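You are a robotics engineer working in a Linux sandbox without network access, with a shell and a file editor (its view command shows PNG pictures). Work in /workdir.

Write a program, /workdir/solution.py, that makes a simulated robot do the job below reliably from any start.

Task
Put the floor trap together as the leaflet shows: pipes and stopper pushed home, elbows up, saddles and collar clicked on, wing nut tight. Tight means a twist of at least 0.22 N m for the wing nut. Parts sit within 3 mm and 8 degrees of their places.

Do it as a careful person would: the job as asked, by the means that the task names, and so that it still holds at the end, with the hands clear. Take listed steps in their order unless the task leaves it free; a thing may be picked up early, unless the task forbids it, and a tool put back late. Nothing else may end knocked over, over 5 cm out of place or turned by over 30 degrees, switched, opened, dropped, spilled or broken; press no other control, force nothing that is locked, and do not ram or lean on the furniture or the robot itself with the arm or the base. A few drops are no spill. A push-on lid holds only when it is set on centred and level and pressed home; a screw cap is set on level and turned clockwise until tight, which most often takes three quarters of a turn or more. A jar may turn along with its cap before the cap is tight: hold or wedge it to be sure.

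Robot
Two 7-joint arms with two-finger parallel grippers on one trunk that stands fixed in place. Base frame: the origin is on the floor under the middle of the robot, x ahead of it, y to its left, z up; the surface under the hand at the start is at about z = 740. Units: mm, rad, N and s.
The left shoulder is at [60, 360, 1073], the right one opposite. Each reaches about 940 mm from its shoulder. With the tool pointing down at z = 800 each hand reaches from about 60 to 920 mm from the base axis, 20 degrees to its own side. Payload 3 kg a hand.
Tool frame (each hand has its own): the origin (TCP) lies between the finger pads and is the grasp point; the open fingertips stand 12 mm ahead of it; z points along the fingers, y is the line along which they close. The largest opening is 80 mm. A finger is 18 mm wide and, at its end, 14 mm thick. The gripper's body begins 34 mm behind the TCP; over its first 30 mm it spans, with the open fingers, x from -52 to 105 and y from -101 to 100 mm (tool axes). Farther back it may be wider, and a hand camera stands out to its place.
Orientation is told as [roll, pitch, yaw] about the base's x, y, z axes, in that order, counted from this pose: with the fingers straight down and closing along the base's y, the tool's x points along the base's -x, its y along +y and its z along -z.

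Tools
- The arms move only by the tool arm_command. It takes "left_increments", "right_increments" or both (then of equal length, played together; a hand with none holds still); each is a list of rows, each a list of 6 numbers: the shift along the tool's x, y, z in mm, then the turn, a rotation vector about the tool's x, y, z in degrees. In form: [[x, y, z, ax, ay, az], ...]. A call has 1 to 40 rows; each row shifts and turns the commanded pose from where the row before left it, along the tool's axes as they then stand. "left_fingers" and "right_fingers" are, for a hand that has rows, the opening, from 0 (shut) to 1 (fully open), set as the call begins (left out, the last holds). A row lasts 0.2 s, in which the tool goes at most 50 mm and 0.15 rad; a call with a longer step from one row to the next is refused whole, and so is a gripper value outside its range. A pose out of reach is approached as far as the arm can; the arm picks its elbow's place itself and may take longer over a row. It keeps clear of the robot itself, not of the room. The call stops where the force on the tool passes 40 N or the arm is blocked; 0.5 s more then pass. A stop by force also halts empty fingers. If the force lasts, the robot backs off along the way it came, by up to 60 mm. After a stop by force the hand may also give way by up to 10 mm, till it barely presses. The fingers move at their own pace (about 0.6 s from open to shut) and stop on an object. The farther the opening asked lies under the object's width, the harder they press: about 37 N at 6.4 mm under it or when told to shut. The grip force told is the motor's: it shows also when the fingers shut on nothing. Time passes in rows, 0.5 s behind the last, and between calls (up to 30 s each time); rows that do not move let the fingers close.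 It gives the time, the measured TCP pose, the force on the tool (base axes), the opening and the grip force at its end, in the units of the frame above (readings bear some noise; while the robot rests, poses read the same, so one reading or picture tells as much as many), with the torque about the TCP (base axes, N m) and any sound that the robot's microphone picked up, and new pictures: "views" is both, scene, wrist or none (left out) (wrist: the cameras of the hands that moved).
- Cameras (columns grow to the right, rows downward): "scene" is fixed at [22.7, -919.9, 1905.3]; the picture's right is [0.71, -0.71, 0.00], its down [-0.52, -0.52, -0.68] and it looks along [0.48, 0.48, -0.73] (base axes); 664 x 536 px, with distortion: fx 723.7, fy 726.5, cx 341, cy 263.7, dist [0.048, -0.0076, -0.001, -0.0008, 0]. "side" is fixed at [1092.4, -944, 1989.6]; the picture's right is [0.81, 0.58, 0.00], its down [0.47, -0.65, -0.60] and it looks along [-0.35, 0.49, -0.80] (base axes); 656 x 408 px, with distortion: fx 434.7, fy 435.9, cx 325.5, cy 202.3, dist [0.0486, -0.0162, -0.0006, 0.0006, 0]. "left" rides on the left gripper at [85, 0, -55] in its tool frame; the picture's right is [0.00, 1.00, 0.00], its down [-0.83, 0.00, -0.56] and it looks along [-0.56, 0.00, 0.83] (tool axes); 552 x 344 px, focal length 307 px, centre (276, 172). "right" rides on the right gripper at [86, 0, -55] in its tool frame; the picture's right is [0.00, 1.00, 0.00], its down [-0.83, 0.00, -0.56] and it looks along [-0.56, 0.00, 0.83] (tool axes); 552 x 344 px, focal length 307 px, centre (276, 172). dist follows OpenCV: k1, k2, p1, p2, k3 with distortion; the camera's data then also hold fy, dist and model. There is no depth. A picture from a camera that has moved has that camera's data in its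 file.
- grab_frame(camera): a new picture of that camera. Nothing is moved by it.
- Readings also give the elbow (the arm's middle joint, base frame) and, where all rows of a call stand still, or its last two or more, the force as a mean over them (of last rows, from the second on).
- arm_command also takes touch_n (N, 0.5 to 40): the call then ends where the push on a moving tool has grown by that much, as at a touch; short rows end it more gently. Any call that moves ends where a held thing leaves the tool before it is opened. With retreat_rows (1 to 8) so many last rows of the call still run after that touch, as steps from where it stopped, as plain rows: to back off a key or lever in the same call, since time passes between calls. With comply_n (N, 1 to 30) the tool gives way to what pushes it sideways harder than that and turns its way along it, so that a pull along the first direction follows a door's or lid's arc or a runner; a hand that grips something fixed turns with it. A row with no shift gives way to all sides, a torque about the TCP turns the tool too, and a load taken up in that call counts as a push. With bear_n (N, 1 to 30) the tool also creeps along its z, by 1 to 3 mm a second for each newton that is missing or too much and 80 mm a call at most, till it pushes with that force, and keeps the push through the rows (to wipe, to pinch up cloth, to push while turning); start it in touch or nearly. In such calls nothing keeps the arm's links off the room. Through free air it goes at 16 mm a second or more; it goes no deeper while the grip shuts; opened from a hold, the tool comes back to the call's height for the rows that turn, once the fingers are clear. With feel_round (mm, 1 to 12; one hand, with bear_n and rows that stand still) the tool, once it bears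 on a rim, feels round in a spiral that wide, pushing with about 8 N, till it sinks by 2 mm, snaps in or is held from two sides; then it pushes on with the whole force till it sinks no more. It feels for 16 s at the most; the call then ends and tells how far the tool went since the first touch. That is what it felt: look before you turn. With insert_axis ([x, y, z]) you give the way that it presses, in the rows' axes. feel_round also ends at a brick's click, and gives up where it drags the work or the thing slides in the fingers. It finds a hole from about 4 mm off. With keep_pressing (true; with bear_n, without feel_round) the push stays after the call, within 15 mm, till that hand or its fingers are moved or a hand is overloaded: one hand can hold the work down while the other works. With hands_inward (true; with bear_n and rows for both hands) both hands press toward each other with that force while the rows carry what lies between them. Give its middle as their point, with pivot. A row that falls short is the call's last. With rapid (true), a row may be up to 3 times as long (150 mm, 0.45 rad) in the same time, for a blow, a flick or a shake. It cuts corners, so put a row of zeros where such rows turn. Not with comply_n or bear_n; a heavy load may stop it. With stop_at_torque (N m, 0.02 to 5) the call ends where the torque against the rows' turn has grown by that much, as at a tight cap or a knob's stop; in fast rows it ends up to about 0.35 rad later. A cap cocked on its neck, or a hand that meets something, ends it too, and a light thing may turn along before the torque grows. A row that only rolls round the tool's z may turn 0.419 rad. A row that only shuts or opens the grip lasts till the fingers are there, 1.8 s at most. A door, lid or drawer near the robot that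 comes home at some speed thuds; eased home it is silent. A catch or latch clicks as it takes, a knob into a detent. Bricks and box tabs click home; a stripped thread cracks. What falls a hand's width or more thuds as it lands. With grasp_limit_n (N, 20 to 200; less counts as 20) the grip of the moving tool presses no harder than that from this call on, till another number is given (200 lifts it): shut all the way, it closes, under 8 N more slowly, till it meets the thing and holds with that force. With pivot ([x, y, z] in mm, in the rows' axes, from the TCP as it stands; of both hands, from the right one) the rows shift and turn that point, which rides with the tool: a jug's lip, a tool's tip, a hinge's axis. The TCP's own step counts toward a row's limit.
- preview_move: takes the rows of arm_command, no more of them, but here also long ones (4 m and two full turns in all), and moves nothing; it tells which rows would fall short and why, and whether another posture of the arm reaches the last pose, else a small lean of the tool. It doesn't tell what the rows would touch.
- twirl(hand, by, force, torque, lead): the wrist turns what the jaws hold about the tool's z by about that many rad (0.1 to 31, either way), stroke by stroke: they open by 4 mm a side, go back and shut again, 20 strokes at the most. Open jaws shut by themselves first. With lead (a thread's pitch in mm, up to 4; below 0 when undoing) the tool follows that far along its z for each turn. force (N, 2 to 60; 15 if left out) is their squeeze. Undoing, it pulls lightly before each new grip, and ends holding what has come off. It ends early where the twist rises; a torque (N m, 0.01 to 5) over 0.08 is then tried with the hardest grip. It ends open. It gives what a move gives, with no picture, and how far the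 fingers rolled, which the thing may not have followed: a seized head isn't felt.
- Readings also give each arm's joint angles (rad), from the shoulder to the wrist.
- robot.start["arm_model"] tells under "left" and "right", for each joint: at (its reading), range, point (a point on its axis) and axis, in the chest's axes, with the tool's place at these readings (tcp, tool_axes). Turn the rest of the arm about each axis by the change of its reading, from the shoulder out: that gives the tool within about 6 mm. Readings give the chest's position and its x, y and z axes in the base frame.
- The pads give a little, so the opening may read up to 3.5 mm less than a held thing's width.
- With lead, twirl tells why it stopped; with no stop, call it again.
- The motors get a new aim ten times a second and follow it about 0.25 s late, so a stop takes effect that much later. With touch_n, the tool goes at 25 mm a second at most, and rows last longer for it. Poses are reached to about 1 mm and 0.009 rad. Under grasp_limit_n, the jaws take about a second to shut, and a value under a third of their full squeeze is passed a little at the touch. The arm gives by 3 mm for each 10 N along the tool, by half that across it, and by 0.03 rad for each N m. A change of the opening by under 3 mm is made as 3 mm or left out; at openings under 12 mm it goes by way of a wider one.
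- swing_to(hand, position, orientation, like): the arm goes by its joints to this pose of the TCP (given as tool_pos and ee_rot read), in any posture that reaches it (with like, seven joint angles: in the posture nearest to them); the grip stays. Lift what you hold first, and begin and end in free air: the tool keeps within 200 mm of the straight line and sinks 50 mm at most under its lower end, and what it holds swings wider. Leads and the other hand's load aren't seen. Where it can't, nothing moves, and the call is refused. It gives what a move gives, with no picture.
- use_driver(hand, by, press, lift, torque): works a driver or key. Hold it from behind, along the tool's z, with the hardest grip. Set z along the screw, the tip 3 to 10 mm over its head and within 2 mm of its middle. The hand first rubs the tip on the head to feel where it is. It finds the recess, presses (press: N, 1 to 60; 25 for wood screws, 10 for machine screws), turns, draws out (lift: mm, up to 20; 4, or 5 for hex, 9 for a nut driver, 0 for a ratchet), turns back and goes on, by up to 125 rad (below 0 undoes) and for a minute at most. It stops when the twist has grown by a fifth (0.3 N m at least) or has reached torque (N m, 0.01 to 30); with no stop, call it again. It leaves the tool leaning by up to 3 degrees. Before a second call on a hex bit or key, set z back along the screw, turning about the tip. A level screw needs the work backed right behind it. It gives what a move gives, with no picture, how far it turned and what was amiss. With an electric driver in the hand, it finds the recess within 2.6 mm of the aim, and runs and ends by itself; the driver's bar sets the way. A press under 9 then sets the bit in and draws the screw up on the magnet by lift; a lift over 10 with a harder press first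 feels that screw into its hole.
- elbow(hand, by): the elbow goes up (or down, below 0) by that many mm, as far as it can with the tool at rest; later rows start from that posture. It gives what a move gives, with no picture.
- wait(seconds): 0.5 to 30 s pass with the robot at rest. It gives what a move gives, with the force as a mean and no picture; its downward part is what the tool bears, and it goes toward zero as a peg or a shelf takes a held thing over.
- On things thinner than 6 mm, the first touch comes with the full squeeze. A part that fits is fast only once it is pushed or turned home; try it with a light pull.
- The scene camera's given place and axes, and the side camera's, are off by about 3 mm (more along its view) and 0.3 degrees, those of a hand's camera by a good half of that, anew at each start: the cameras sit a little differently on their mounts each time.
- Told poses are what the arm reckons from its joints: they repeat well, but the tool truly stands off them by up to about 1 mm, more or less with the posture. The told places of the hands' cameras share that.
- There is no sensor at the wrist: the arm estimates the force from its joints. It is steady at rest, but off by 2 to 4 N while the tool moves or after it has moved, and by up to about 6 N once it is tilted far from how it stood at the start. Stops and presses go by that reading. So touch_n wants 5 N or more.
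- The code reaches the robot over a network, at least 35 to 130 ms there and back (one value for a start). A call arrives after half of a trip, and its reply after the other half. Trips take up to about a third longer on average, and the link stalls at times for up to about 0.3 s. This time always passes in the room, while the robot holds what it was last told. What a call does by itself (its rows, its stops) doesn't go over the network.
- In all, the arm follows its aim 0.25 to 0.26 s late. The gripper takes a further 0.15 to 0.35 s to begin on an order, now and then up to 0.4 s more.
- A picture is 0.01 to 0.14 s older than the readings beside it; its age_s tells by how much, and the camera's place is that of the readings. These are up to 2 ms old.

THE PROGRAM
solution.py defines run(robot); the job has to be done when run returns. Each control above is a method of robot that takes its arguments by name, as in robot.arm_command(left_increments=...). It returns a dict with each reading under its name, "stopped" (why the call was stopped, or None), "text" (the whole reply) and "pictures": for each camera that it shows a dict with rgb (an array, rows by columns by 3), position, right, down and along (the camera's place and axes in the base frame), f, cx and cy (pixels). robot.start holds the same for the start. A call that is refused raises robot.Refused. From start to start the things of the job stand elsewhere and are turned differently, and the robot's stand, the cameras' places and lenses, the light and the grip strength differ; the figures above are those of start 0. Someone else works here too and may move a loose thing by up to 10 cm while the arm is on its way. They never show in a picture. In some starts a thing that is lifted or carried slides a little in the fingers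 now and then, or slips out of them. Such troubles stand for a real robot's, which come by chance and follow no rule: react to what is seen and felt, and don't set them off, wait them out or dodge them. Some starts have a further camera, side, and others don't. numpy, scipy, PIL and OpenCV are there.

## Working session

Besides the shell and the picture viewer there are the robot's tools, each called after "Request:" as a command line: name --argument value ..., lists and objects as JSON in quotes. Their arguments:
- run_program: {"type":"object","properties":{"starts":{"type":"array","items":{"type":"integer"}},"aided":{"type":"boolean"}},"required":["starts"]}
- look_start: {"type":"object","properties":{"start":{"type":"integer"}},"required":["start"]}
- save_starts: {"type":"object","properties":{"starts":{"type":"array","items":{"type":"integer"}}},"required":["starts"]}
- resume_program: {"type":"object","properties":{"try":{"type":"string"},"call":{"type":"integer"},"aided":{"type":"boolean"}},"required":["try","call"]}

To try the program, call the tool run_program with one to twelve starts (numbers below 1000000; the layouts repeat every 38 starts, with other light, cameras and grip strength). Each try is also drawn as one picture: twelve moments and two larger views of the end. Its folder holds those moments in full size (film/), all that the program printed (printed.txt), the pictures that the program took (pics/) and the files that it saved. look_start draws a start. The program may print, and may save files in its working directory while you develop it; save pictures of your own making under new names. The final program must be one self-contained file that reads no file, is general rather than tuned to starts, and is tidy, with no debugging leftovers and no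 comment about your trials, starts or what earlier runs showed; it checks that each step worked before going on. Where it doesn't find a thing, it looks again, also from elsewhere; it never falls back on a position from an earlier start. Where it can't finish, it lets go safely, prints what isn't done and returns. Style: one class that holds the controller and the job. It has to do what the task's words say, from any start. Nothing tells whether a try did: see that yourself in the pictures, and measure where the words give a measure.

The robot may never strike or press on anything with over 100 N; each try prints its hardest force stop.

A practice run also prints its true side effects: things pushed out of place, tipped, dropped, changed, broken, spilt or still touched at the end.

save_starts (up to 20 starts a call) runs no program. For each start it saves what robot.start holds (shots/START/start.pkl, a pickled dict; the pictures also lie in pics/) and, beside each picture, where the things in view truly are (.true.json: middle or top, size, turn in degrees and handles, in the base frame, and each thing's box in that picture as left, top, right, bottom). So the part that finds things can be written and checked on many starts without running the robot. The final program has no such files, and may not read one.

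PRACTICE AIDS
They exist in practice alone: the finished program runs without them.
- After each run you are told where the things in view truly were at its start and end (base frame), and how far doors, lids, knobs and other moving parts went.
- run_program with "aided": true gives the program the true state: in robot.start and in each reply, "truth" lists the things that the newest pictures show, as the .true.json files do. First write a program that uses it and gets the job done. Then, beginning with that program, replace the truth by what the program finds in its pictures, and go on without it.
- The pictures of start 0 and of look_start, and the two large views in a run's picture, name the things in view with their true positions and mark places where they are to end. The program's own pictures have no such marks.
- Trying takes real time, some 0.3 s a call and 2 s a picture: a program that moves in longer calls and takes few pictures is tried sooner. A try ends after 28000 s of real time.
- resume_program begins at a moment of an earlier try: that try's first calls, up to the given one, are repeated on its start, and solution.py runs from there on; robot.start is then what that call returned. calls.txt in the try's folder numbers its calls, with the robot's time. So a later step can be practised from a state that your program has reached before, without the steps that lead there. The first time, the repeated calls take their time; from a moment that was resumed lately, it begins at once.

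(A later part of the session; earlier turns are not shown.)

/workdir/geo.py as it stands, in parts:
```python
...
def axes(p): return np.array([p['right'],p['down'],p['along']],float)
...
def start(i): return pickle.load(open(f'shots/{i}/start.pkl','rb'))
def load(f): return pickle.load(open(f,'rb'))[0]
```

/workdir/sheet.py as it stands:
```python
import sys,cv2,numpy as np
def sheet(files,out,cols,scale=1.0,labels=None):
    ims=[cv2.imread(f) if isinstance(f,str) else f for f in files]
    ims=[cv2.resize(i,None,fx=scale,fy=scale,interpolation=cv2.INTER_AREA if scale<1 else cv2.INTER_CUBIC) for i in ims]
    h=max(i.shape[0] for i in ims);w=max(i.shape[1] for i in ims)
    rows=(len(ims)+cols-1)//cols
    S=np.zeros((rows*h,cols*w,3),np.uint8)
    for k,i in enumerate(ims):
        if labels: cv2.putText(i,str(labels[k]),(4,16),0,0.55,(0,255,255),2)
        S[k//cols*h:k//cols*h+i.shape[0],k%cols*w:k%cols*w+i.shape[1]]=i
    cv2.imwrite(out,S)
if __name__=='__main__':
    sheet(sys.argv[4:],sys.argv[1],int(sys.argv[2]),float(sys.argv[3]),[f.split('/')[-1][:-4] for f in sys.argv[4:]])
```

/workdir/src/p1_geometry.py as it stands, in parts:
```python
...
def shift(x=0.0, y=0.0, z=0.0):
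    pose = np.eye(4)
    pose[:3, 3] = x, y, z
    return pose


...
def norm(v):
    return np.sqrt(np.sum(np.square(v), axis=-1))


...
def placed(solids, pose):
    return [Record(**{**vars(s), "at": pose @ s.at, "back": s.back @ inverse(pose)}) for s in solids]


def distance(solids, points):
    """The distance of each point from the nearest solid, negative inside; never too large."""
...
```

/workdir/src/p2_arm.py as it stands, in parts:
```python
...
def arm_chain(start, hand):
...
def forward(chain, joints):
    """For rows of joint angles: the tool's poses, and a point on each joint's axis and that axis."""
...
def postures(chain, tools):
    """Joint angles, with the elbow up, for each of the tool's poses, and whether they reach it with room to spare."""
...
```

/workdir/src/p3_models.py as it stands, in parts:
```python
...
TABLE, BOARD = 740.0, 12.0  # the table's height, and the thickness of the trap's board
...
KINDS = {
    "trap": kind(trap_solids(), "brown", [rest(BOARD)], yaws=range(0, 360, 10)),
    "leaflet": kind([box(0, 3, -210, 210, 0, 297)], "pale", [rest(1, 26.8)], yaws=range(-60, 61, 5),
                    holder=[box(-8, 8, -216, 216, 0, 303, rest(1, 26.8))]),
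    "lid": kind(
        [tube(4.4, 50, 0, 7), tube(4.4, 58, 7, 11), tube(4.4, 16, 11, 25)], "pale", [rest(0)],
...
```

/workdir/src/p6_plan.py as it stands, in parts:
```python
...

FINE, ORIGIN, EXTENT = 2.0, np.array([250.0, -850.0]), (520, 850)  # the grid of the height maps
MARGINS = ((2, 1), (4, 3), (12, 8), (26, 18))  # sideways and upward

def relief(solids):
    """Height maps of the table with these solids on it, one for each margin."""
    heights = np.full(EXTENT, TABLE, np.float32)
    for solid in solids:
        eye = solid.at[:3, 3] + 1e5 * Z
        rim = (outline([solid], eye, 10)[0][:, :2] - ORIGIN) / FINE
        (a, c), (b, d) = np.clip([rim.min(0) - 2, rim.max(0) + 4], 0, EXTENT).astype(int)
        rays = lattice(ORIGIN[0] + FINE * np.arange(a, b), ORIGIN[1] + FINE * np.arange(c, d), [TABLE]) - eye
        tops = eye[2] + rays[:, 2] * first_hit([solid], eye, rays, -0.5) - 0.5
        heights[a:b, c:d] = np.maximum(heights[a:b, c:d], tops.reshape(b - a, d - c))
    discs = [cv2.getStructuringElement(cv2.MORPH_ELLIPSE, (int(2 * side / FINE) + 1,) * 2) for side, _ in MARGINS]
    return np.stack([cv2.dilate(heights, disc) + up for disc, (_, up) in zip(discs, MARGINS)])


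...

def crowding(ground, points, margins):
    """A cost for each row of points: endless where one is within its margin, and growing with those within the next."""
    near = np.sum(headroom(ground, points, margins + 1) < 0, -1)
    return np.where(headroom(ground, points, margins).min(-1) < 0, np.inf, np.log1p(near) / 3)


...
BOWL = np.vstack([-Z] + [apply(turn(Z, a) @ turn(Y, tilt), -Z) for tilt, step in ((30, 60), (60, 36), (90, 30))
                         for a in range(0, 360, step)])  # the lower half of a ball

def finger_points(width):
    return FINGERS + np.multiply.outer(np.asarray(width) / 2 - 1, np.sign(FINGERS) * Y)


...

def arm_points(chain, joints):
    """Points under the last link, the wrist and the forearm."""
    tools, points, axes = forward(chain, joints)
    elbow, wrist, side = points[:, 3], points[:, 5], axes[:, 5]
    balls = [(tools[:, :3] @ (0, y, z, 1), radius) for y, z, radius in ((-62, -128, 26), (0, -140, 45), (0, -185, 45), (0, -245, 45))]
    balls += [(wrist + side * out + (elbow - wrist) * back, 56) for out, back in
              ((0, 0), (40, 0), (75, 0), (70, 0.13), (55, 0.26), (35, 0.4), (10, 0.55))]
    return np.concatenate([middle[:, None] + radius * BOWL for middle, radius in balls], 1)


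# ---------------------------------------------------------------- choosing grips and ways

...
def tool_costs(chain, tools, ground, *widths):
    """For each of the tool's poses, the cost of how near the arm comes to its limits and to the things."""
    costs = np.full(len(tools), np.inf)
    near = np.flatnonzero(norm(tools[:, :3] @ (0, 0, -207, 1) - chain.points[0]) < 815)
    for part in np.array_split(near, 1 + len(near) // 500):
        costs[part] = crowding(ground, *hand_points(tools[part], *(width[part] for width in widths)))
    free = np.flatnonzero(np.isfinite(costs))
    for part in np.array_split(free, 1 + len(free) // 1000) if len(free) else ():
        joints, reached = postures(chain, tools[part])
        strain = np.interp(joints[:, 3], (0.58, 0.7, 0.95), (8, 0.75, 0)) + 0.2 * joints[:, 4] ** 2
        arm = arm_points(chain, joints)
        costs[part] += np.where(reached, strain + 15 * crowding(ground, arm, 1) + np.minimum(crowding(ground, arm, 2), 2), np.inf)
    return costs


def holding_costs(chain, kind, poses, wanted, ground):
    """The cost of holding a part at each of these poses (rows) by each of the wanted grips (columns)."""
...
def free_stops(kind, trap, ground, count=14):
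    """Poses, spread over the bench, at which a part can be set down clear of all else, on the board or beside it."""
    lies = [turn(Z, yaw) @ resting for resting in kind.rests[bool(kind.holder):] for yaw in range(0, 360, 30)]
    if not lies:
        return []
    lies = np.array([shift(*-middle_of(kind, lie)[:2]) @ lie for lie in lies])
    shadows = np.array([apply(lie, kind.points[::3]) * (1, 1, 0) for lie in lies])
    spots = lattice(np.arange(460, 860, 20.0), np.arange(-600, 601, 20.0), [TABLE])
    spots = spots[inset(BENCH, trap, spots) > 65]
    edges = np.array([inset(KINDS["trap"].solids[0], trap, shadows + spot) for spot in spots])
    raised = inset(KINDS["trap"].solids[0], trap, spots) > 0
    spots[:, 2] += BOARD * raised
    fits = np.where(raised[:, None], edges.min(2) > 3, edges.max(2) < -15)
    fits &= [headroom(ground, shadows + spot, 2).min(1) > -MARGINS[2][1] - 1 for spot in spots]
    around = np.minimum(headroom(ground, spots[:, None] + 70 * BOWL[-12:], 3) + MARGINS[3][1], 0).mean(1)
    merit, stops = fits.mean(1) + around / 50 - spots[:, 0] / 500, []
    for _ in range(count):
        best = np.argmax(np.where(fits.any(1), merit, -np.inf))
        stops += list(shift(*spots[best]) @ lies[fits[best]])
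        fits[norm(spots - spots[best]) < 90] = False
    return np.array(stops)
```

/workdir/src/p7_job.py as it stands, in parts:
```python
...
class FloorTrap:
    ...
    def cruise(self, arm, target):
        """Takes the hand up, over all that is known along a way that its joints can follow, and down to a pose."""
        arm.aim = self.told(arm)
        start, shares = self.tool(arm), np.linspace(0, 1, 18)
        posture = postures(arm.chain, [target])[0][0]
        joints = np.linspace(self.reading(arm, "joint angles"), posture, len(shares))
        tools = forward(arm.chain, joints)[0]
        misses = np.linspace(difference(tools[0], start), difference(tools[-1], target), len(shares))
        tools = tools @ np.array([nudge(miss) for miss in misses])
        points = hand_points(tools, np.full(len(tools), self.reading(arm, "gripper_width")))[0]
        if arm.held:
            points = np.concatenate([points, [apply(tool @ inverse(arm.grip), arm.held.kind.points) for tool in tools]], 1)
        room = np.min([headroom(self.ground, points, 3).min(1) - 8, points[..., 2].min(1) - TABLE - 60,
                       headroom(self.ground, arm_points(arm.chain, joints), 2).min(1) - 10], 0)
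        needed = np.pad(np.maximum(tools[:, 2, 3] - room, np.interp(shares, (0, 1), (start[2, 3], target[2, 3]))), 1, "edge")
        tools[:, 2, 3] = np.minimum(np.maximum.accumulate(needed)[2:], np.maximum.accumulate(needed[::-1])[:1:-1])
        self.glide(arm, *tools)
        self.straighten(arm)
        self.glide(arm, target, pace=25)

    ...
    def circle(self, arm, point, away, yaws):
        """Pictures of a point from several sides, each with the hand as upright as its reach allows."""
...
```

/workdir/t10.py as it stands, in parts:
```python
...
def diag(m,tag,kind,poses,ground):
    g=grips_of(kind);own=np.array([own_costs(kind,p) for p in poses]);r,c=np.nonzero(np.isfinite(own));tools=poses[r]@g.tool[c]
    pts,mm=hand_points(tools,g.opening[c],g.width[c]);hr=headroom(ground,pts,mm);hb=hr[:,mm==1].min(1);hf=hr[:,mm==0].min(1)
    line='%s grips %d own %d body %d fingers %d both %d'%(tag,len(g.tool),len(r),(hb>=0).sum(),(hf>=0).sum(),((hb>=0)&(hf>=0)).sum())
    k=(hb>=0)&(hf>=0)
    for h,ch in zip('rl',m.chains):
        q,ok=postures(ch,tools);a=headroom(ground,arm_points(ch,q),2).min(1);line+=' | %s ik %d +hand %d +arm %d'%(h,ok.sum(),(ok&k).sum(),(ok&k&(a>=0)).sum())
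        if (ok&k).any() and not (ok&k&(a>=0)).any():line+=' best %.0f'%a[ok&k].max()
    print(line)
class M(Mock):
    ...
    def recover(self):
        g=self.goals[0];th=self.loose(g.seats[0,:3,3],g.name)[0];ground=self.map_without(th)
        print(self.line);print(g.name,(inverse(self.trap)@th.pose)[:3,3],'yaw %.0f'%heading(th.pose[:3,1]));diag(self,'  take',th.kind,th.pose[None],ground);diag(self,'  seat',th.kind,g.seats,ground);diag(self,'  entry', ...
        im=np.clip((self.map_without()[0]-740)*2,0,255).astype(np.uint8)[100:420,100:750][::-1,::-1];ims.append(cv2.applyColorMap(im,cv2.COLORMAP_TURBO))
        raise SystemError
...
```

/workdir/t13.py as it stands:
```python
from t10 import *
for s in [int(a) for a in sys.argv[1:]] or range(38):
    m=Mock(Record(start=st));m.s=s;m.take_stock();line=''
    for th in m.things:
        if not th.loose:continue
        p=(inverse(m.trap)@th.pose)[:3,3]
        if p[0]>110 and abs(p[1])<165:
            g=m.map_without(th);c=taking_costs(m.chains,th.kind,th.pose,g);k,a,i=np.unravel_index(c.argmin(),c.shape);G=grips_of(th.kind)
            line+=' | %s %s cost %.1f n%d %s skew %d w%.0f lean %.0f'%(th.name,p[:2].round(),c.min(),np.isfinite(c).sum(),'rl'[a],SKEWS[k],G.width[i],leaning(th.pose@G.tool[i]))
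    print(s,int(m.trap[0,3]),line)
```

Request:
run_program --starts '[0]'

```text
start 0: the program ran to its end; ended at 488 s after 237 calls; force stops 0; side effects: none; picture: runs/016_start0/film.png
truly, at the start (base frame, mm): test bung middle [559.0, 162.0, 756.0], turned 79.0 degrees; test bung middle [852.0, 9.0, 756.0], turned -167.0 degrees; test bung middle [668.0, 167.0, 756.0], turned -107.0 degrees; siphon baffle middle [782.0, -355.0, 787.0], turned -90.0 degrees; sealing lid middle [676.0, -575.0, 752.0], turned 77.0 degrees; inlet branch middle [571.0, 292.0, 777.0], turned 179.0 degrees; pipe saddle middle [548.0, -542.0, 748.0], turned -84.0 degrees; inlet branch middle [653.0, 303.0, 777.0], turned 173.0 degrees; pipe saddle middle [807.0, -554.0, 748.0], turned 20.0 degrees; inlet branch middle [730.0, 283.0, 777.0], turned -178.0 degrees; pipe saddle middle [860.0, -169.0, 748.0], turned 36.0 degrees; blanking stopper middle [832.0, 193.0, 763.0], turned 178.0 degrees; outlet pipe middle [818.0, 295.0, 772.0], turned -180.0 degrees; riser collar middle [939.0, -485.0, 759.0], turned 171.0 degrees; wing nut middle [564.0, -389.0, 750.0], turned 14.0 degrees
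truly, at the end (base frame, mm): test bung middle [559.0, 162.0, 756.0], turned 79.0 degrees; test bung middle [620.0, 202.0, 757.0], turned -41.0 degrees; test bung middle [668.0, 167.0, 756.0], turned -107.0 degrees; siphon baffle middle [719.0, -80.0, 830.0], turned 90.0 degrees; sealing lid middle [676.0, -575.0, 752.0], turned 77.0 degrees; inlet branch middle [571.0, 292.0, 777.0], turned 179.0 degrees; pipe saddle middle [548.0, -542.0, 748.0], turned -84.0 degrees; inlet branch middle [653.0, 303.0, 777.0], turned 173.0 degrees; pipe saddle middle [807.0, -554.0, 748.0], turned 20.0 degrees; inlet branch middle [730.0, 283.0, 777.0], turned -178.0 degrees; pipe saddle middle [860.0, -169.0, 748.0], turned 36.0 degrees; blanking stopper middle [630.0, -33.0, 777.0], turned -126.0 degrees; outlet pipe middle [804.0, -80.0, 814.0], turned 90.0 degrees; riser collar middle [939.0, -485.0, 759.0], turned 171.0 degrees; wing nut middle [564.0, -389.0, 750.0], turned 14.0 degrees; leaflet middle [1028.0, -122.0, 873.0], turned -91.0 degrees
est press of base, trunk or arm so far: 39 N
   #215 arm_command l [834.2 211.1 866.5] F[-1 -1  0] T-0.02 w57.8  hardest press of base, trunk or arm so far: 39 N
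   #217 arm_command l [834.  212.1 805.2] F[-1 -1  1] T0.09 w57.8  hardest press of base, trunk or arm so far: 39 N
   #219 arm_command l [833.5 211.5 766. ] F[-2 -1  0] T0.06 w57.8  hardest press of base, trunk or arm so far: 39 N
   #220 arm_command l [833.6 211.5 766.1] F[-2 -1  0] T0.05 w45.3  hardest press of base, trunk or arm so far: 39 N
   #221 arm_command l [833.6 211.9 790. ] F[-2  0 -3] T0.11 w45.3  hardest press of base, trunk or arm so far: 39 N
   seen [0.  0.4 0.2] q0.55 w 45.3
   #222 arm_command l [591.7  -2.5 908.4] F[-1 -2 -1] T-0.07 w45.3  hardest press of base, trunk or arm so far: 39 N
   #223 arm_command l [592.1  -2.7 841.2] F[-2  0  0] T0.00 w45.3  hardest press of base, trunk or arm so far: 39 N
   held [-0.1  0.6  0.7 -0.1 -0.1  0. ] q 0.79/40 0.80/40
   seat [-0.3  0.  -0.5] q0.63/231
   #225 arm_command l [591.   -3.1 781.4] F[0 0 0] T0.06 w45.3  hardest press of base, trunk or arm so far: 39 N
   held [-0.2  0.2  0.  -0.   0.2  0. ] q 0.84/40 0.85/39
   seat [-0.6  0.1 -0.2] q0.56/93
   #227 arm_command l [590.9  -3.  781.4] F[0 0 0] T0.05 w45.3  hardest press of base, trunk or arm so far: 39 N
   #228 enter l [590.9  -3.  781.3] F[0 0 0] T0.05 w45.3  hardest press of base, trunk or arm so far: 39 N
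   #229 enter l [612.1 -19.2 781.2] F[-1  0 -2] T0.01 w45.3  hardest press of base, trunk or arm so far: 39 N
   ahead 3.3
   #230 arm_command l [613.3 -20.  781.1] F[-2  1 -2] T0.05 w45.3  hardest press of base, trunk or arm so far: 39 N
   #231 arm_command l [613.5 -20.2 781.1] F[-5  3 -2] T0.09 w45.3  hardest press of base, trunk or arm so far: 39 N
   #232 arm_command l [613.9 -20.4 781.3] F[-8  4 -2] T0.08 w45.3  hardest press of base, trunk or arm so far: 39 N
   #233 arm_command l [614.3 -21.3 780.3] F[-11   5  -1] T0.28 w45.3  heard: snap | hardest press of base, trunk or arm so far: 39 N
   push True calls 4 F [-10.6   4.7  -1. ] ahead 0.3
   #234 arm_command l [614.3 -21.3 780.2] F[-1  0 -4] T0.30 w45.1  hardest press of base, trunk or arm so far: 39 N
   #235 arm_command l [614.1 -21.6 781.3] F[-1 -1 -2] T-0.03 w57.3  hardest press of base, trunk or arm so far: 39 N
   #236 arm_command l [613.8 -20.8 851.3] F[ 2 -1  0] T-0.04 w57.3  hardest press of base, trunk or arm so far: 39 N
   verify [ 0.5  0.3 -0.1 -0.   0.4  0. ] q0.78/100
#237 t488 end pics 47 cpu 51
```

```bash
cd /workdir; sed 's/ *|* *hardest press of base, trunk or arm so far: 39 N/ @39/' runs/016_start0/printed.txt | grep -v 'arm_command.*w[0-9.]* *@39$' | cut -c1-330; grep -n -m2 'hardest press' runs/016_start0/printed.txt; ls runs/016_start0 | head -60
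```

```text
   #2 swing_to r [ 380.1 -500.  1094.5] F[-1 -1 -1] T-0.03 w80.0  
   #5 swing_to l [ 380.5  500.1 1094.5] F[-2  0 -1] T-0.01 w80.0  
   #14 swing_to r [ 719.9 -500.3 1060.6] F[ 1 -1 -2] T0.12 w80.0  
   #27 swing_to r [ 380.1 -500.4 1090.1] F[-1  0 -1] T0.12 w80.0  
   #36 swing_to l [ 720.6  499.7 1060.6] F[-1  0  0] T-0.14 w80.0  
   #49 swing_to l [ 380.2  500.3 1089.8] F[-1 -1  0] T-0.23 w80.0  
   #52 swing_to r [669.5  -7.9 993.3] F[-1  1 -1] T-0.03 w80.0  
   #59 swing_to r [ 632.9 -125.5  987.1] F[-1 -1 -1] T0.06 w80.0  
   #66 swing_to r [ 750.9 -135.   987.6] F[-1  0 -2] T0.16 w80.0  
   #73 swing_to r [ 379.8 -500.2 1090.3] F[-1  1 -1] T0.01 w80.0  
   #76 swing_to l [ 629.7 -126.1  992.1] F[-3 -1 -1] T-0.06 w80.0  
   #83 swing_to l [633.1 -36.4 987.6] F[-1 -2 -2] T-0.13 w80.0  
   #90 swing_to l [750.6 -26.  987. ] F[-2 -2 -1] T-0.02 w80.0  
   #97 swing_to l [ 380.   499.7 1090.3] F[-2 -1 -1] T-0.18 w80.0  
#98 t191 trap [695.  -80.5 752. ] -0.02 cpu 37
   right mount [-2.9, 2.1, 4.65, -0.05, -0.16, 0.04] pads [ 0.9  0.  -0.1] bias [-0.   0.   0.2]
   left mount [0.07, -0.02, 0.74, 0.0, 0.04, -0.02] pads [-1.3 -0.5 -0.4] bias [-1.4 -0.  -0. ]
   lea[1003 -119  873] lid[ 676 -575  752] bra[652 302 776] bra[729 283 776] bra[570 291 776] out[817 294 771] sto[831 193 763] col[ 939 -485  759] baf[ 781 -355  787] bun[668 167 756] bun[852   9 756] bun[559 161 756] sad[ 548 -543  748] sad[ 860 -169  748] sad[ 806 -554  748] nut[ 564 -390  750]
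#98 t191 TAKE bung l [852.   9. 756.] cost 12.1 w12 lean 30>30 skew 0 [620. 200. 740.]
   #101 swing_to l [852.7   7.2 887.6] F[-2 -2 -1] T-0.11 w23.8  
   #106 arm_command l [854.4   9.5 784.4] F[-1 -2 -2] T0.03 w23.8 stopped in row 9 (left hand): the arm was blocked (forearm o the left forearm leant on something, up to 51 N @39
   seen [0.1 0.4 2.5] q0.66 w 23.8
Trying again: the left hand did not get through.
   #107 arm_command l [854.6   9.2 842.4] F[-2 -2 -2] T0.04 w23.8  the left forearm leant on something, up to 19 N @39
#107 t240 TAKE bung l [852.   9. 756.] cost 14.7 w30 lean 45>45 skew 10 [620. 200. 740.]
   #111 swing_to l [852.2   9.7 873.6] F[-1 -4  0] T0.18 w41.8 @39
   seen [ 0.   0.1 -0.8] q0.64 w 32.2
   held [-0.2  0.9 -1.3 -1.7  3.  -5.1] q 0.45/101 0.57/96
   #123 arm_command l [622.4 200.7 775.9] F[-1  0  0] T-0.05 w32.2 stopped in row 9 (left hand): the force on the tool changed @39
#126 t284 TAKE baffle r [ 781. -355.  787.] cost 0.6 w32 lean 2>0 skew 0 home
   #129 swing_to l [ 381.8  501.8 1089.3] F[-2 -2 -1] T-0.20 w42.1 @39
   seen [-0.9 -0.5 -0.1] q0.40 w 31.4
   #140 swing_to r [ 717.9  -80.2 1032. ] F[-1  0 -2] T0.05 w31.4 @39
   held [-1.5 -0.2 -0.1  0.1 -1.2 -0. ] q 0.70/147 0.70/147
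   seat [-0.3  0.   0.1] q0.56/316
   held [-0.2  0.  -0.5  0.1  0.2 -0. ] q 0.69/147 0.69/147
   seat [-0.2  0.2 -0. ] q0.63/403
   #146 enter r [719.7 -80.4 949.1] F[ 0 -1 -1] T0.07 w31.4 @39
   #147 enter r [719.8 -80.7 891.5] F[-1  0 -1] T0.15 w31.4 @39
   ahead -0.2
   verify [-0.4  0.6  0.4  0.2  0.3  0.3] q0.51/77
#151 t336 TAKE outlet l [817. 294. 771.] cost 7.3 w50 lean 2>3 skew 0 [ 600. -220.  779.]
   #154 swing_to r [ 380.8 -500.6 1088.9] F[ 0  0 -1] T-0.08 w44.3 @39
   #157 swing_to l [820.  261.1 886.4] F[-2 -2  0] T-0.01 w62.1 @39
   seen [0.3 0.3 0.1] q0.63 w 48.8
   #166 swing_to l [ 567.8 -220.5  836. ] F[-1  0 -2] T-0.18 w48.8 @39
   held [ 2.6  0.8 -0.2  0.  -0.3 -1.1] q 0.79/178 0.79/178
   #170 arm_command l [ 565.7 -219.3  780.7] F[-2 -1  1] T-0.17 w48.6 stopped in row 12 (left hand): the force on the tool changed @39
#173 t381 TAKE outlet r [ 600. -220.  779.] cost 2.4 w50 lean 13>14 skew 0 home
   #176 swing_to l [ 382.1  501.4 1089.5] F[-2 -2 -2] T-0.16 w61.8 @39
   seen [-0.9  6.   0.4] q0.57 w 48.6
   #187 swing_to r [848.7 -81.8 898.1] F[ 0 -1 -3] T-0.08 w48.6 @39
   held [-1.6 -0.1  1.1  0.  -0.4 -0.3] q 0.76/294 0.75/293
   seat [-0.  -0.3 -0.2] q0.61/100
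   held [ 0.3 -0.1  0.   0.   0.2 -0. ] q 0.76/293 0.75/293
   seat [ 0.2 -0.5 -0.4] q0.63/98
   #193 enter r [849.9 -81.3 817.6] F[ 1 -1 -2] T0.05 w48.6 @39
   #194 enter r [837.8 -82.  818.5] F[-1  0 -1] T0.00 w48.6 stopped in row 8 (right hand): the force on the tool changed @39
   #195 enter r [840.3 -84.1 817.9] F[-1  0 -2] T-0.08 w48.6 @39
   #196 enter r [839.8 -84.1 818.8] F[-1  0 -2] T-0.06 w48.6 stopped in row 3 (right hand): the force on the tool changed @39
   #197 enter r [841.9 -83.2 818.9] F[ 0 -1 -2] T-0.01 w48.6 @39
   #198 enter r [838.1 -82.6 818.7] F[ 1 -1 -2] T0.03 w48.6 stopped in row 4 (right hand): the force on the tool changed @39
   #199 enter r [840.8 -81.7 819.2] F[-1  0 -2] T0.03 w48.6 @39
   #200 enter r [818.3 -81.4 819.4] F[ 0  0 -2] T-0.11 w48.6 @39
   ahead 2.6
   #205 arm_command r [815.3 -81.4 818.6] F[22  7 -8] T-0.27 w48.6  heard: snap @39
   push True calls 5 F [21.7  7.  -8.5] ahead -0.4
   verify [-0.2  0.6  0.1  0.   0.1  0.1] q0.71/213
#209 t441 TAKE stopper l [831. 193. 763.] cost 2.9 w45 lean 20>20 skew 0 home
   #212 swing_to r [ 381.1 -500.  1089.8] F[ 0 -1 -1] T0.08 w79.5 @39
   seen [0.  0.4 0.2] q0.55 w 45.3
   held [-0.1  0.6  0.7 -0.1 -0.1  0. ] q 0.79/40 0.80/40
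   seat [-0.3  0.  -0.5] q0.63/231
   held [-0.2  0.2  0.  -0.   0.2  0. ] q 0.84/40 0.85/39
   seat [-0.6  0.1 -0.2] q0.56/93
   #228 enter l [590.9  -3.  781.3] F[0 0 0] T0.05 w45.3 @39
   #229 enter l [612.1 -19.2 781.2] F[-1  0 -2] T0.01 w45.3 @39
   ahead 3.3
   #233 arm_command l [614.3 -21.3 780.3] F[-11   5  -1] T0.28 w45.3  heard: snap @39
   push True calls 4 F [-10.6   4.7  -1. ] ahead 0.3
   verify [ 0.5  0.3 -0.1 -0.   0.4  0. ] q0.78/100
#237 t488 end pics 47 cpu 51
21:   #106 arm_command l [854.4   9.5 784.4] F[-1 -2 -2] T0.03 w23.8 stopped in row 9 (left hand): the arm was blocked (forearm o the left forearm leant on something, up to 51 N | hardest press of base, trunk or arm so far: 39 N
24:   #107 arm_command l [854.6   9.2 842.4] F[-2 -2 -2] T0.04 w23.8  the left forearm leant on something, up to 19 N | hardest press of base, trunk or arm so far: 39 N
calls.txt
d0106_take_bung.jpg
d0118_take_bung.jpg
d0121_held_bung.jpg
d0138_take_baffle.jpg
d0142_held_baffle.jpg
d0144_held_baffle.jpg
d0151_done_baffle.jpg
d0164_take_outlet.jpg
d0168_held_outlet.jpg
d0185_take_outlet.jpg
d0189_held_outlet.jpg
d0191_held_outlet.jpg
d0209_done_outlet.jpg
d0221_take_stopper.jpg
d0224_held_stopper.jpg
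d0226_held_stopper.jpg
d0237_done_stopper.jpg
film
film.png
pics
printed.txt
solution.py
state_107.pkl
state_126.pkl
state_151.pkl
state_173.pkl
state_209.pkl
state_237.pkl
state_98.pkl
```

```bash
cd /workdir; cat src/p[1-7]*.py > solution.py; cat >> solution.py <<'E'

def run(robot):
    print(robot.start['text'])
    for c in ('scene','side'):
        p=robot.grab_frame(camera=c)['pictures'][c];cv2.imwrite(c+'.png',cv2.resize(p['rgb'][...,::-1],None,fx=2,fy=2,interpolation=cv2.INTER_CUBIC))
E
sed -n 100,110p runs/016_start0/calls.txt; python3 - <<'E'
import pickle;c=pickle.load(open('/workdir/tmp/cal.pkl','rb'));print({k:v[0].round(1).tolist() for k,v in c.items()})
E
```

```text
100 230.4 s arm_command
101 231.7 s swing_to
102 232.4 s arm_command
103 232.5 s grab_frame
104 235.9 s arm_command
105 236.0 s grab_frame
106 238.6 s arm_command
107 240.2 s arm_command
108 243.8 s arm_command
109 252.3 s arm_command
110 255.4 s arm_command
{(0, 'right'): [-3.1, 2.0, 4.5, -0.1, -0.1, -0.1], (0, 'left'): [0.1, 0.2, 0.8, 0.0, 0.1, -0.0], (1, 'right'): [-1.1, -1.2, 0.7, -0.1, 0.1, 0.0], (1, 'left'): [1.1, -1.6, 0.1, -0.1, -0.0, -0.1], (10, 'right'): [-0.4, 0.4, 1.1, -0.2, -0.0, -0.1], (10, 'left'): [-1.4, -1.4, -0.1, -0.0, 0.1, 0.1], (12, 'right'): [-0.3, -0.9, -0.1, 0.0, -0.1, -0.1], (12, 'left'): [-1.0, 0.5, -5.9, -0.1, 0.1, -0.1], (17, 'right'): [0.8, 0.1, 0.0, -0.2, 0.1, -0.1], (17, 'left'): [1.3, -0.6, 1.1, 0.1, 0.1, -0.0], (21, 'right'): [1.0, -2.3, -1.3, 0.0, 0.2, 0.1], (21, 'left'): [-0.0, -1.4, 0.6, 0.1, -0.2, -0.1], (24, 'right'): [-0.7, -1.6, -5.1, -0.2, 0.0, -0.0], (24, 'left'): [0.9, 0.9, 0.2, 0.1, 0.1, 0.0], (28, 'right'): [-1.3, 0.0, -2.6, -0.1, -0.1, -0.1], (28, 'left'): [-0.6, -0.4, -0.0, 0.0, -0.1, -0.0]}
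```

Request:
resume_program --try "016_start0" --call 106

```text
start 0: the program ran to its end; ended at 239 s after 2 calls; force stops 0; side effects: none; picture: runs/017_start0/film.png
truly, at the start (base frame, mm): test bung middle [559.0, 162.0, 756.0], turned 79.0 degrees; test bung middle [852.0, 9.0, 756.0], turned -167.0 degrees; test bung middle [668.0, 167.0, 756.0], turned -107.0 degrees; siphon baffle middle [782.0, -355.0, 787.0], turned -90.0 degrees; sealing lid middle [676.0, -575.0, 752.0], turned 77.0 degrees; inlet branch middle [571.0, 292.0, 777.0], turned 179.0 degrees; pipe saddle middle [548.0, -542.0, 748.0], turned -84.0 degrees; inlet branch middle [653.0, 303.0, 777.0], turned 173.0 degrees; pipe saddle middle [807.0, -554.0, 748.0], turned 20.0 degrees; inlet branch middle [730.0, 283.0, 777.0], turned -178.0 degrees; pipe saddle middle [860.0, -169.0, 748.0], turned 36.0 degrees; blanking stopper middle [832.0, 193.0, 763.0], turned 178.0 degrees; outlet pipe middle [818.0, 295.0, 772.0], turned -180.0 degrees; riser collar middle [939.0, -485.0, 759.0], turned 171.0 degrees; wing nut middle [564.0, -389.0, 750.0], turned 14.0 degrees
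truly, at the end (base frame, mm): test bung middle [559.0, 162.0, 756.0], turned 79.0 degrees; test bung middle [852.0, 9.0, 756.0], turned -167.0 degrees; test bung middle [668.0, 167.0, 756.0], turned -107.0 degrees; siphon baffle middle [782.0, -355.0, 787.0], turned -90.0 degrees; sealing lid middle [676.0, -575.0, 752.0], turned 77.0 degrees; inlet branch middle [571.0, 292.0, 777.0], turned 179.0 degrees; pipe saddle middle [548.0, -542.0, 748.0], turned -84.0 degrees; inlet branch middle [653.0, 303.0, 777.0], turned 173.0 degrees; pipe saddle middle [807.0, -554.0, 748.0], turned 20.0 degrees; inlet branch middle [730.0, 283.0, 777.0], turned -178.0 degrees; pipe saddle middle [860.0, -169.0, 748.0], turned 36.0 degrees; blanking stopper middle [832.0, 193.0, 763.0], turned 178.0 degrees; outlet pipe middle [818.0, 295.0, 772.0], turned -180.0 degrees; riser collar middle [939.0, -485.0, 759.0], turned 171.0 degrees; wing nut middle [564.0, -389.0, 750.0], turned 14.0 degrees; leaflet middle [1028.0, -122.0, 873.0], turned -91.0 degrees
clock: 238.6
left_tool_pos: [854.4, 9.6, 784.1]
left_ee_rot: [0.007, 0.531, -2.923]
left_wrist_force: [-1.0, -1.9, -1.7]
left_wrist_torque: [0.26, -0.1, 0.03]
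left_gripper_width: 23.8
left_gripper_force: 0.1
left_joint angles: [0.494, 1.52, -0.126, 0.45, -0.305, 0.784, -2.239]
left_elbow: [346.2, 217.9, 1006.9]
right_tool_pos: [379.3, -499.6, 1090.7]
right_ee_rot: [0.001, -0.002, 0.003]
right_wrist_force: [-0.3, -0.1, -0.3]
right_wrist_torque: [-0.16, 0.06, 0.1]
right_gripper_width: 80.0
right_gripper_force: 0.1
right_joint angles: [-0.394, -0.642, -0.017, 2.625, -0.009, 1.161, -0.408]
right_elbow: [-54.1, -314.0, 1375.1]
left joints allow a turn about the tool's z of: [1.396, -4.363]
the left forearm leant on something, up to 51 N
chest position: [-0.9, 0.4, 1072.8]
chest axes: [[1.0, 0.0, 0.0008], [0.0, 1.0, -0.0004], [-0.0008, 0.0004, 1.0]]
hardest press of base, trunk or arm so far: 39 N
stops so far: 1
stopped in row 9 (left hand): the arm was blocked (forearm on something outside); the commanded pose is now the measured one
```

```bash
cd /workdir; export OMP_NUM_THREADS=1; python3 - <<'E'
from lab import *
a=cv2.imread('runs/017_start0/scene.png')[150:750,150:1000];b=cv2.imread('runs/017_start0/side.png')[100:550,500:1050]
sheet([a,cv2.resize(b,None,fx=4/3,fy=4/3)],'tmp/a.png',2,1)
st=pickle.load(open('shots/0/start.pkl','rb'));ch=arm_chain(st,'left');q=np.array([[0.494, 1.52, -0.126, 0.45, -0.305, 0.784, -2.239]])
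T,p,ax=forward(ch,q);print(T[0,:3,3],p[0],ax[0]);q2,ok=postures(ch,T);print(q2,ok,forward(ch,q2)[1][0])
trap=placed(KINDS['trap'].solids,shift(695,-80.5,752))
for qq in(q,q2):
    P=arm_points(ch,qq)[0];print(distance(trap,P).reshape(-1,len(BOWL)).min(1))
E
```

```text
[854.91   8.42 784.39] [[  60.    359.9  1072.9 ]
 [  60.    359.9  1072.9 ]
 [ 337.87  210.29 1089.  ]
 [ 346.4   217.44 1007.16]
 [ 691.56   44.78  934.81]
 [ 691.56   44.78  934.81]
 [ 805.26   -1.78  870.6 ]] [[ 0.    0.   -1.  ]
 [ 0.47  0.88  0.  ]
 [-0.88  0.47 -0.05]
 [ 0.46  0.88  0.13]
 [-0.84  0.39  0.39]
 [ 0.53  0.75  0.39]
 [-0.5  -0.1   0.86]]
[[ 0.5   1.49 -0.13  0.53 -0.31  0.76 -2.23]] [False] [[  60.    359.9  1072.9 ]
 [  60.    359.9  1072.9 ]
 [ 336.7   209.54 1099.11]
 [ 347.68  215.65 1017.48]
 [ 690.67   47.25  927.01]
 [ 690.67   47.25  927.01]
 [ 802.84    1.06  859.9 ]]
[ 86.54  34.61  52.28  59.26  55.03  85.09 114.22 131.82 148.16 171.56 173.77]
[ 84.6   28.14  43.6   54.15  50.11  80.71 110.33 129.34 146.93 171.1  175.91]
```

View /workdir/tmp/a.png

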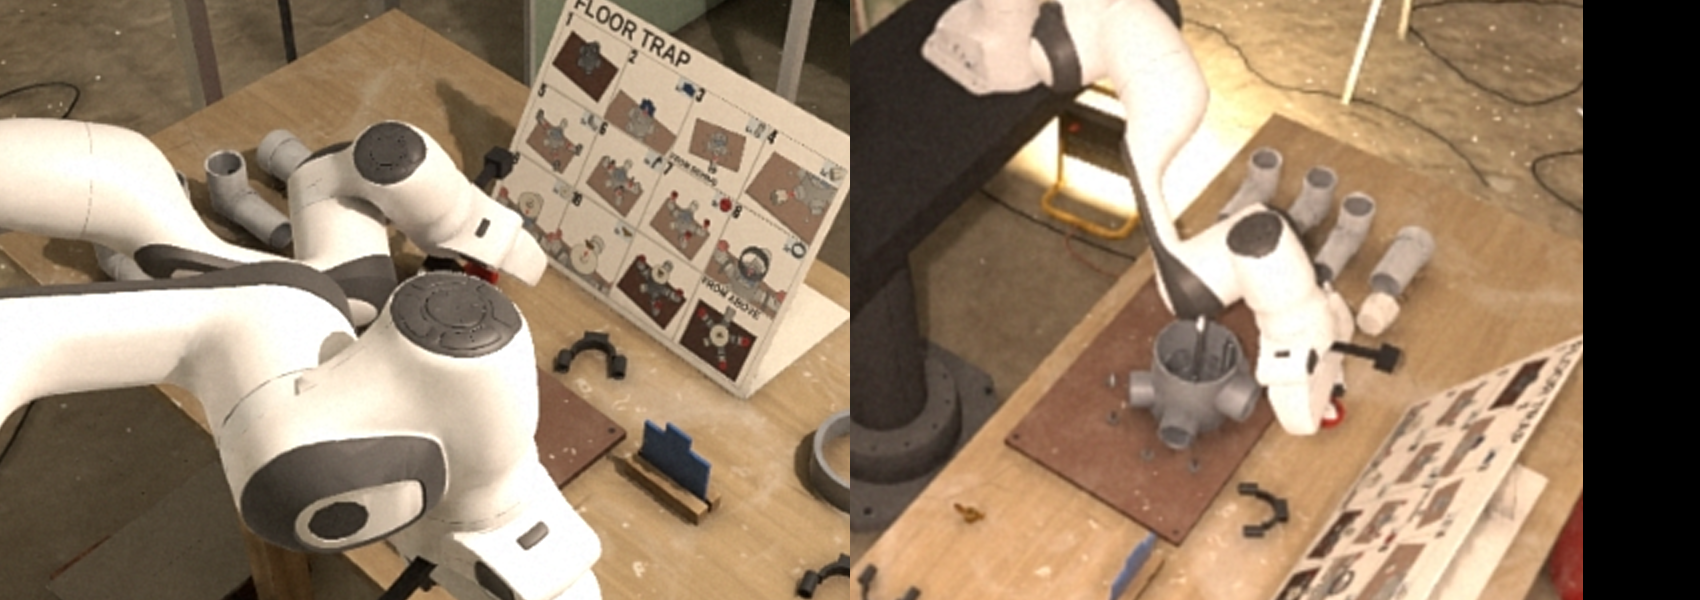

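```bash
cd /workdir; export OMP_NUM_THREADS=1; python3 - <<'E'
s=open('src/p6_plan.py').read()
a=s.index('    elbow, wrist, side =');b=s.index('    balls += [(wrist')
s=s[:a]+'''    elbow, wrist, inward = points[:, 3], points[:, 5], -axes[:, 5] * np.sign(chain.points[0, 1])
    balls = [(tools[:, :3] @ (0, y, z, 1), radius)
             for y, z, radius in ((-62, -128, 26), (62, -128, 26), (0, -140, 45), (0, -185, 45), (0, -245, 45))]
'''+s[b:]
s=s.replace('wrist + side * out','wrist + inward * out')
open('src/p6_plan.py','w').write(s)
E
python3 - <<'E'
from lab import *
import json
st=pickle.load(open('shots/0/start.pkl','rb'))
Q={'left':[0.494, 1.52, -0.126, 0.45, -0.305, 0.784, -2.239],'right':[-0.394, -0.642, -0.017, 2.625, -0.009, 1.161, -0.408]}
ims=[]
for cam,crop in(('scene',(slice(150,1000),slice(0,850))),('side',(slice(0,600),slice(350,1050)))):
    p=st['pictures'][cam];im=cv2.imread(f'runs/017_start0/{cam}.png');R=np.array([p['right'],p['down'],p['along']])
    for h,q in Q.items():
        P=arm_points(arm_chain(st,h),np.array([q]))[0].reshape(-1,len(BOWL),3)
        for b in P:
            c=b[-12:].mean(0);r=norm(b[0]-c);v=R@(c-p['position']);u=v[:2]/v[2];u*=1+0.048*(u@u)
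            cv2.circle(im,tuple((2*(p['f']*u+(p['cx'],p['cy']))).astype(int)),int(2*p['f']*r/v[2]),(0,160,0) if h=='left' else (255,0,0),1,cv2.LINE_AA)
    ims.append(im[crop].copy())
ims[1]=cv2.resize(ims[1],None,fx=1.4,fy=1.4)
sheet(ims,'tmp/a.png',2,1)
E
```

```text
(no output)
```

View /workdir/tmp/a.png

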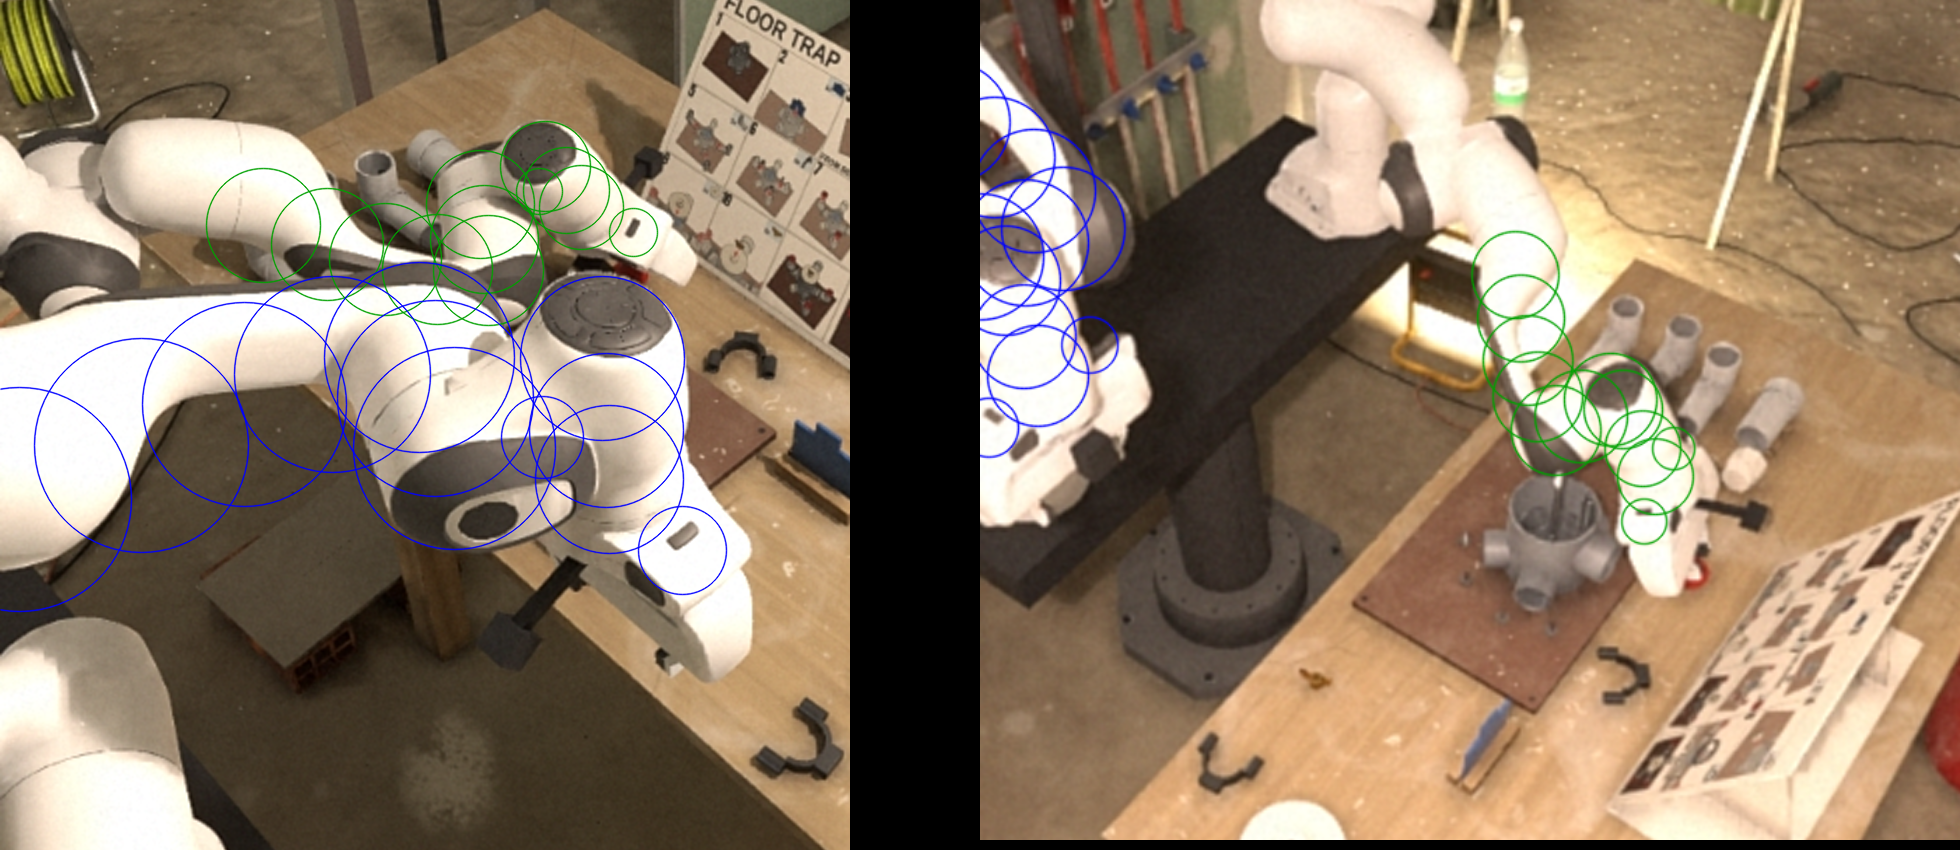

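```bash
cd /workdir; export OMP_NUM_THREADS=1; python3 - <<'E'
s=open('src/p6_plan.py').read()
def sub(a,b):
    global s
    assert a in s,a
    s=s.replace(a,b)
a=s.index('FINE, ORIGIN');b=s.index('def relief')
s=s[:a]+'''FINE, ORIGIN, EXTENT = 2.0, np.array([350.0, -780.0]), (400, 780)  # the grid of the height maps
WIDENINGS = np.r_[2, 4:77:6]  # how far each height map spreads what stands on the table
HEADROOM = np.array([1, 3, 8, 12, 18])  # the margins over the first of them


'''+s[b:]
sub('"""Height maps of the table with these solids on it, one for each margin."""','"""Height maps of the table with these solids on it, one for each widening."""')
a=s.index('    discs = [cv2');b=s.index('def crowding')
s=s[:a]+'''    maps = [heights]
    for step in np.diff(WIDENINGS, prepend=0) / FINE:
        disc = np.hypot(*np.ogrid[-step:step + 1, -step:step + 1]) < step + 0.3
        maps.append(cv2.dilate(maps[-1], disc.astype(np.uint8)))
    return np.stack(maps[1:])


def cells_under(points):
    return np.moveaxis(np.clip((points[..., :2] - ORIGIN) / FINE + 0.5, 0, np.subtract(EXTENT, 1)).astype(np.int32), -1, 0)


def headroom(ground, points, margins):
    return points[..., 2] - ground[(margins, *cells_under(points))] - HEADROOM[margins]


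'''+s[b:]
a=s.index('BOWL =');b=s.index('def finger_points')
s=s[:a]+'\n\n'+s[b:]
a=s.index('def arm_points');b=s.index('# ---------------------------------------------------------------- choosing')
s=s[:a]+'''def arm_balls(chain, joints):
    """The middles and radii of balls that fill the last link, the wrist and the forearm."""
    tools, points, axes = forward(chain, joints)
    elbow, wrist, inward = points[:, 3], points[:, 5], -axes[:, 5] * np.sign(chain.points[0, 1])
    middles = [tools[:, :3] @ (0, y, z, 1) for y, z in ((-62, -128), (0, -135), (0, -165), (0, -200), (0, -245))]
    middles += [wrist + inward * out + (elbow - wrist) * back for out, back in
                ((-10, 0), (30, 0), (70, 0), (70, 0.1), (62, 0.2), (50, 0.3), (32, 0.42), (10, 0.55))]
    return np.stack(middles, 1), np.array([26] + [45] * 4 + [54] * 8)


def arm_room(ground, middles, radii):
    """How far the nearest of each row of balls is from what stands on the table."""
    above = np.maximum(middles[..., 2] - ground[(slice(None), *cells_under(middles))], 0)
    return (np.hypot(above, np.r_[0, WIDENINGS[:-1]][:, None, None]).min(0) - radii).min(-1)


'''+s[b:]
a=s.index('        strain = np.interp');b=s.index('    return costs\n\n\ndef holding')
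s=s[:a]+'''        strain = np.interp(joints[:, 3], (0.58, 0.7, 0.95), (8, 0.75, 0)) + 0.2 * joints[:, 4] ** 2
        room = arm_room(ground, *arm_balls(chain, joints))
        costs[part] += np.where(reached & (room > 1), strain + np.interp(room, (1, 8, 16), (15, 2, 0)), np.inf)
'''+s[b:]
sub('> -MARGINS[2][1] - 1 for spot','> -HEADROOM[2] - 1 for spot')
sub('''    around = np.minimum(headroom(ground, spots[:, None] + 70 * BOWL[-12:], 3) + MARGINS[3][1], 0).mean(1)
''','''    around = np.minimum(spots[:, 2] - ground[(slice(None), *cells_under(spots))], 0).mean(0)
''')
open('src/p6_plan.py','w').write(s)
s=open('src/p7_job.py').read()
a=s.index('        room = np.min([headroom');b=s.index('        needed = np.pad')
s=s[:a]+'''        balls, radii = arm_balls(arm.chain, joints)
        room = np.min([headroom(self.ground, points, 4).min(1) - 8, points[..., 2].min(1) - TABLE - 60,
                       (balls[..., 2] - radii - self.ground[(-2, *cells_under(balls))]).min(1) - 10], 0)
'''+s[b:]
open('src/p7_job.py','w').write(s)
s=open('t10.py').read()
sub("headroom(ground,*arm_points(ch,q),2).min(1)" if "headroom(ground,*arm_points(ch,q),2)" in s else "headroom(ground,arm_points(ch,q),2).min(1)","arm_room(ground,*arm_balls(ch,q))")
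s=s.replace('[100:420,100:750]','[50:370,65:715]')
open('t10.py','w').write(s)
E
python3 - <<'E'
from lab import *
st=pickle.load(open('shots/0/start.pkl','rb'));ch=arm_chain(st,'left');q=np.array([[0.494, 1.52, -0.126, 0.45, -0.305, 0.784, -2.239]])
trap=placed(KINDS['trap'].solids,shift(695,-80.5,752));t=time.time();g=relief(trap);print(time.time()-t)
m,r=arm_balls(ch,q);print(distance(trap,m[0])-r,arm_room(g,m,r))
E
python3 t13.py | awk -F'|' '{l=$1;for(i=2;i<=NF;i++){split($i,a,"cost ");split(a[2],b," ");if(b[1]=="inf"||b[1]+0>3)l=l"|"$i};if(l!=$1)print l}'
```

```text
0.04370260238647461
[ 85.3   32.89  41.39  49.18  57.01  58.85  28.52   3.62  30.66  66.57 105.51 146.58 167.3 ] [0.81]
0 695  | bung [157.  89.] cost 4.9 n1 l skew 0 w47 lean 40
2 644  | bung [197.  37.] cost inf n0 r skew 0 w12 lean 20
7 694  | bung [181.  56.] cost inf n0 r skew 0 w12 lean 20
8 644  | bung [175.  49.] cost 3.5 n3 r skew 0 w12 lean 15
20 694  | saddle [139. -73.] cost 21.3 n1 r skew -15 w16 lean 24 
28 694  | saddle [181. -85.] cost 3.5 n2 r skew -5 w16 lean 14
29 645  | bung [142.  51.] cost 6.4 n22 r skew 20 w30 lean 5 
30 695  | saddle [171. -56.] cost inf n0 r skew 0 w28 lean 91
31 644  | bung [162.  82.] cost 3.8 n11 r skew 0 w30 lean 15 
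34 644  | saddle [193. -12.] cost 5.7 n2 r skew 0 w17 lean 5 
36 644  | bung [152.  32.] cost 13.3 n3 r skew 10 w12 lean 10
37 694  | saddle [ 176. -156.] cost 4.4 n26 r skew -5 w16 lean 24 | bung [173.  64.] cost 6.5 n1 l skew 10 w12 lean 45
```

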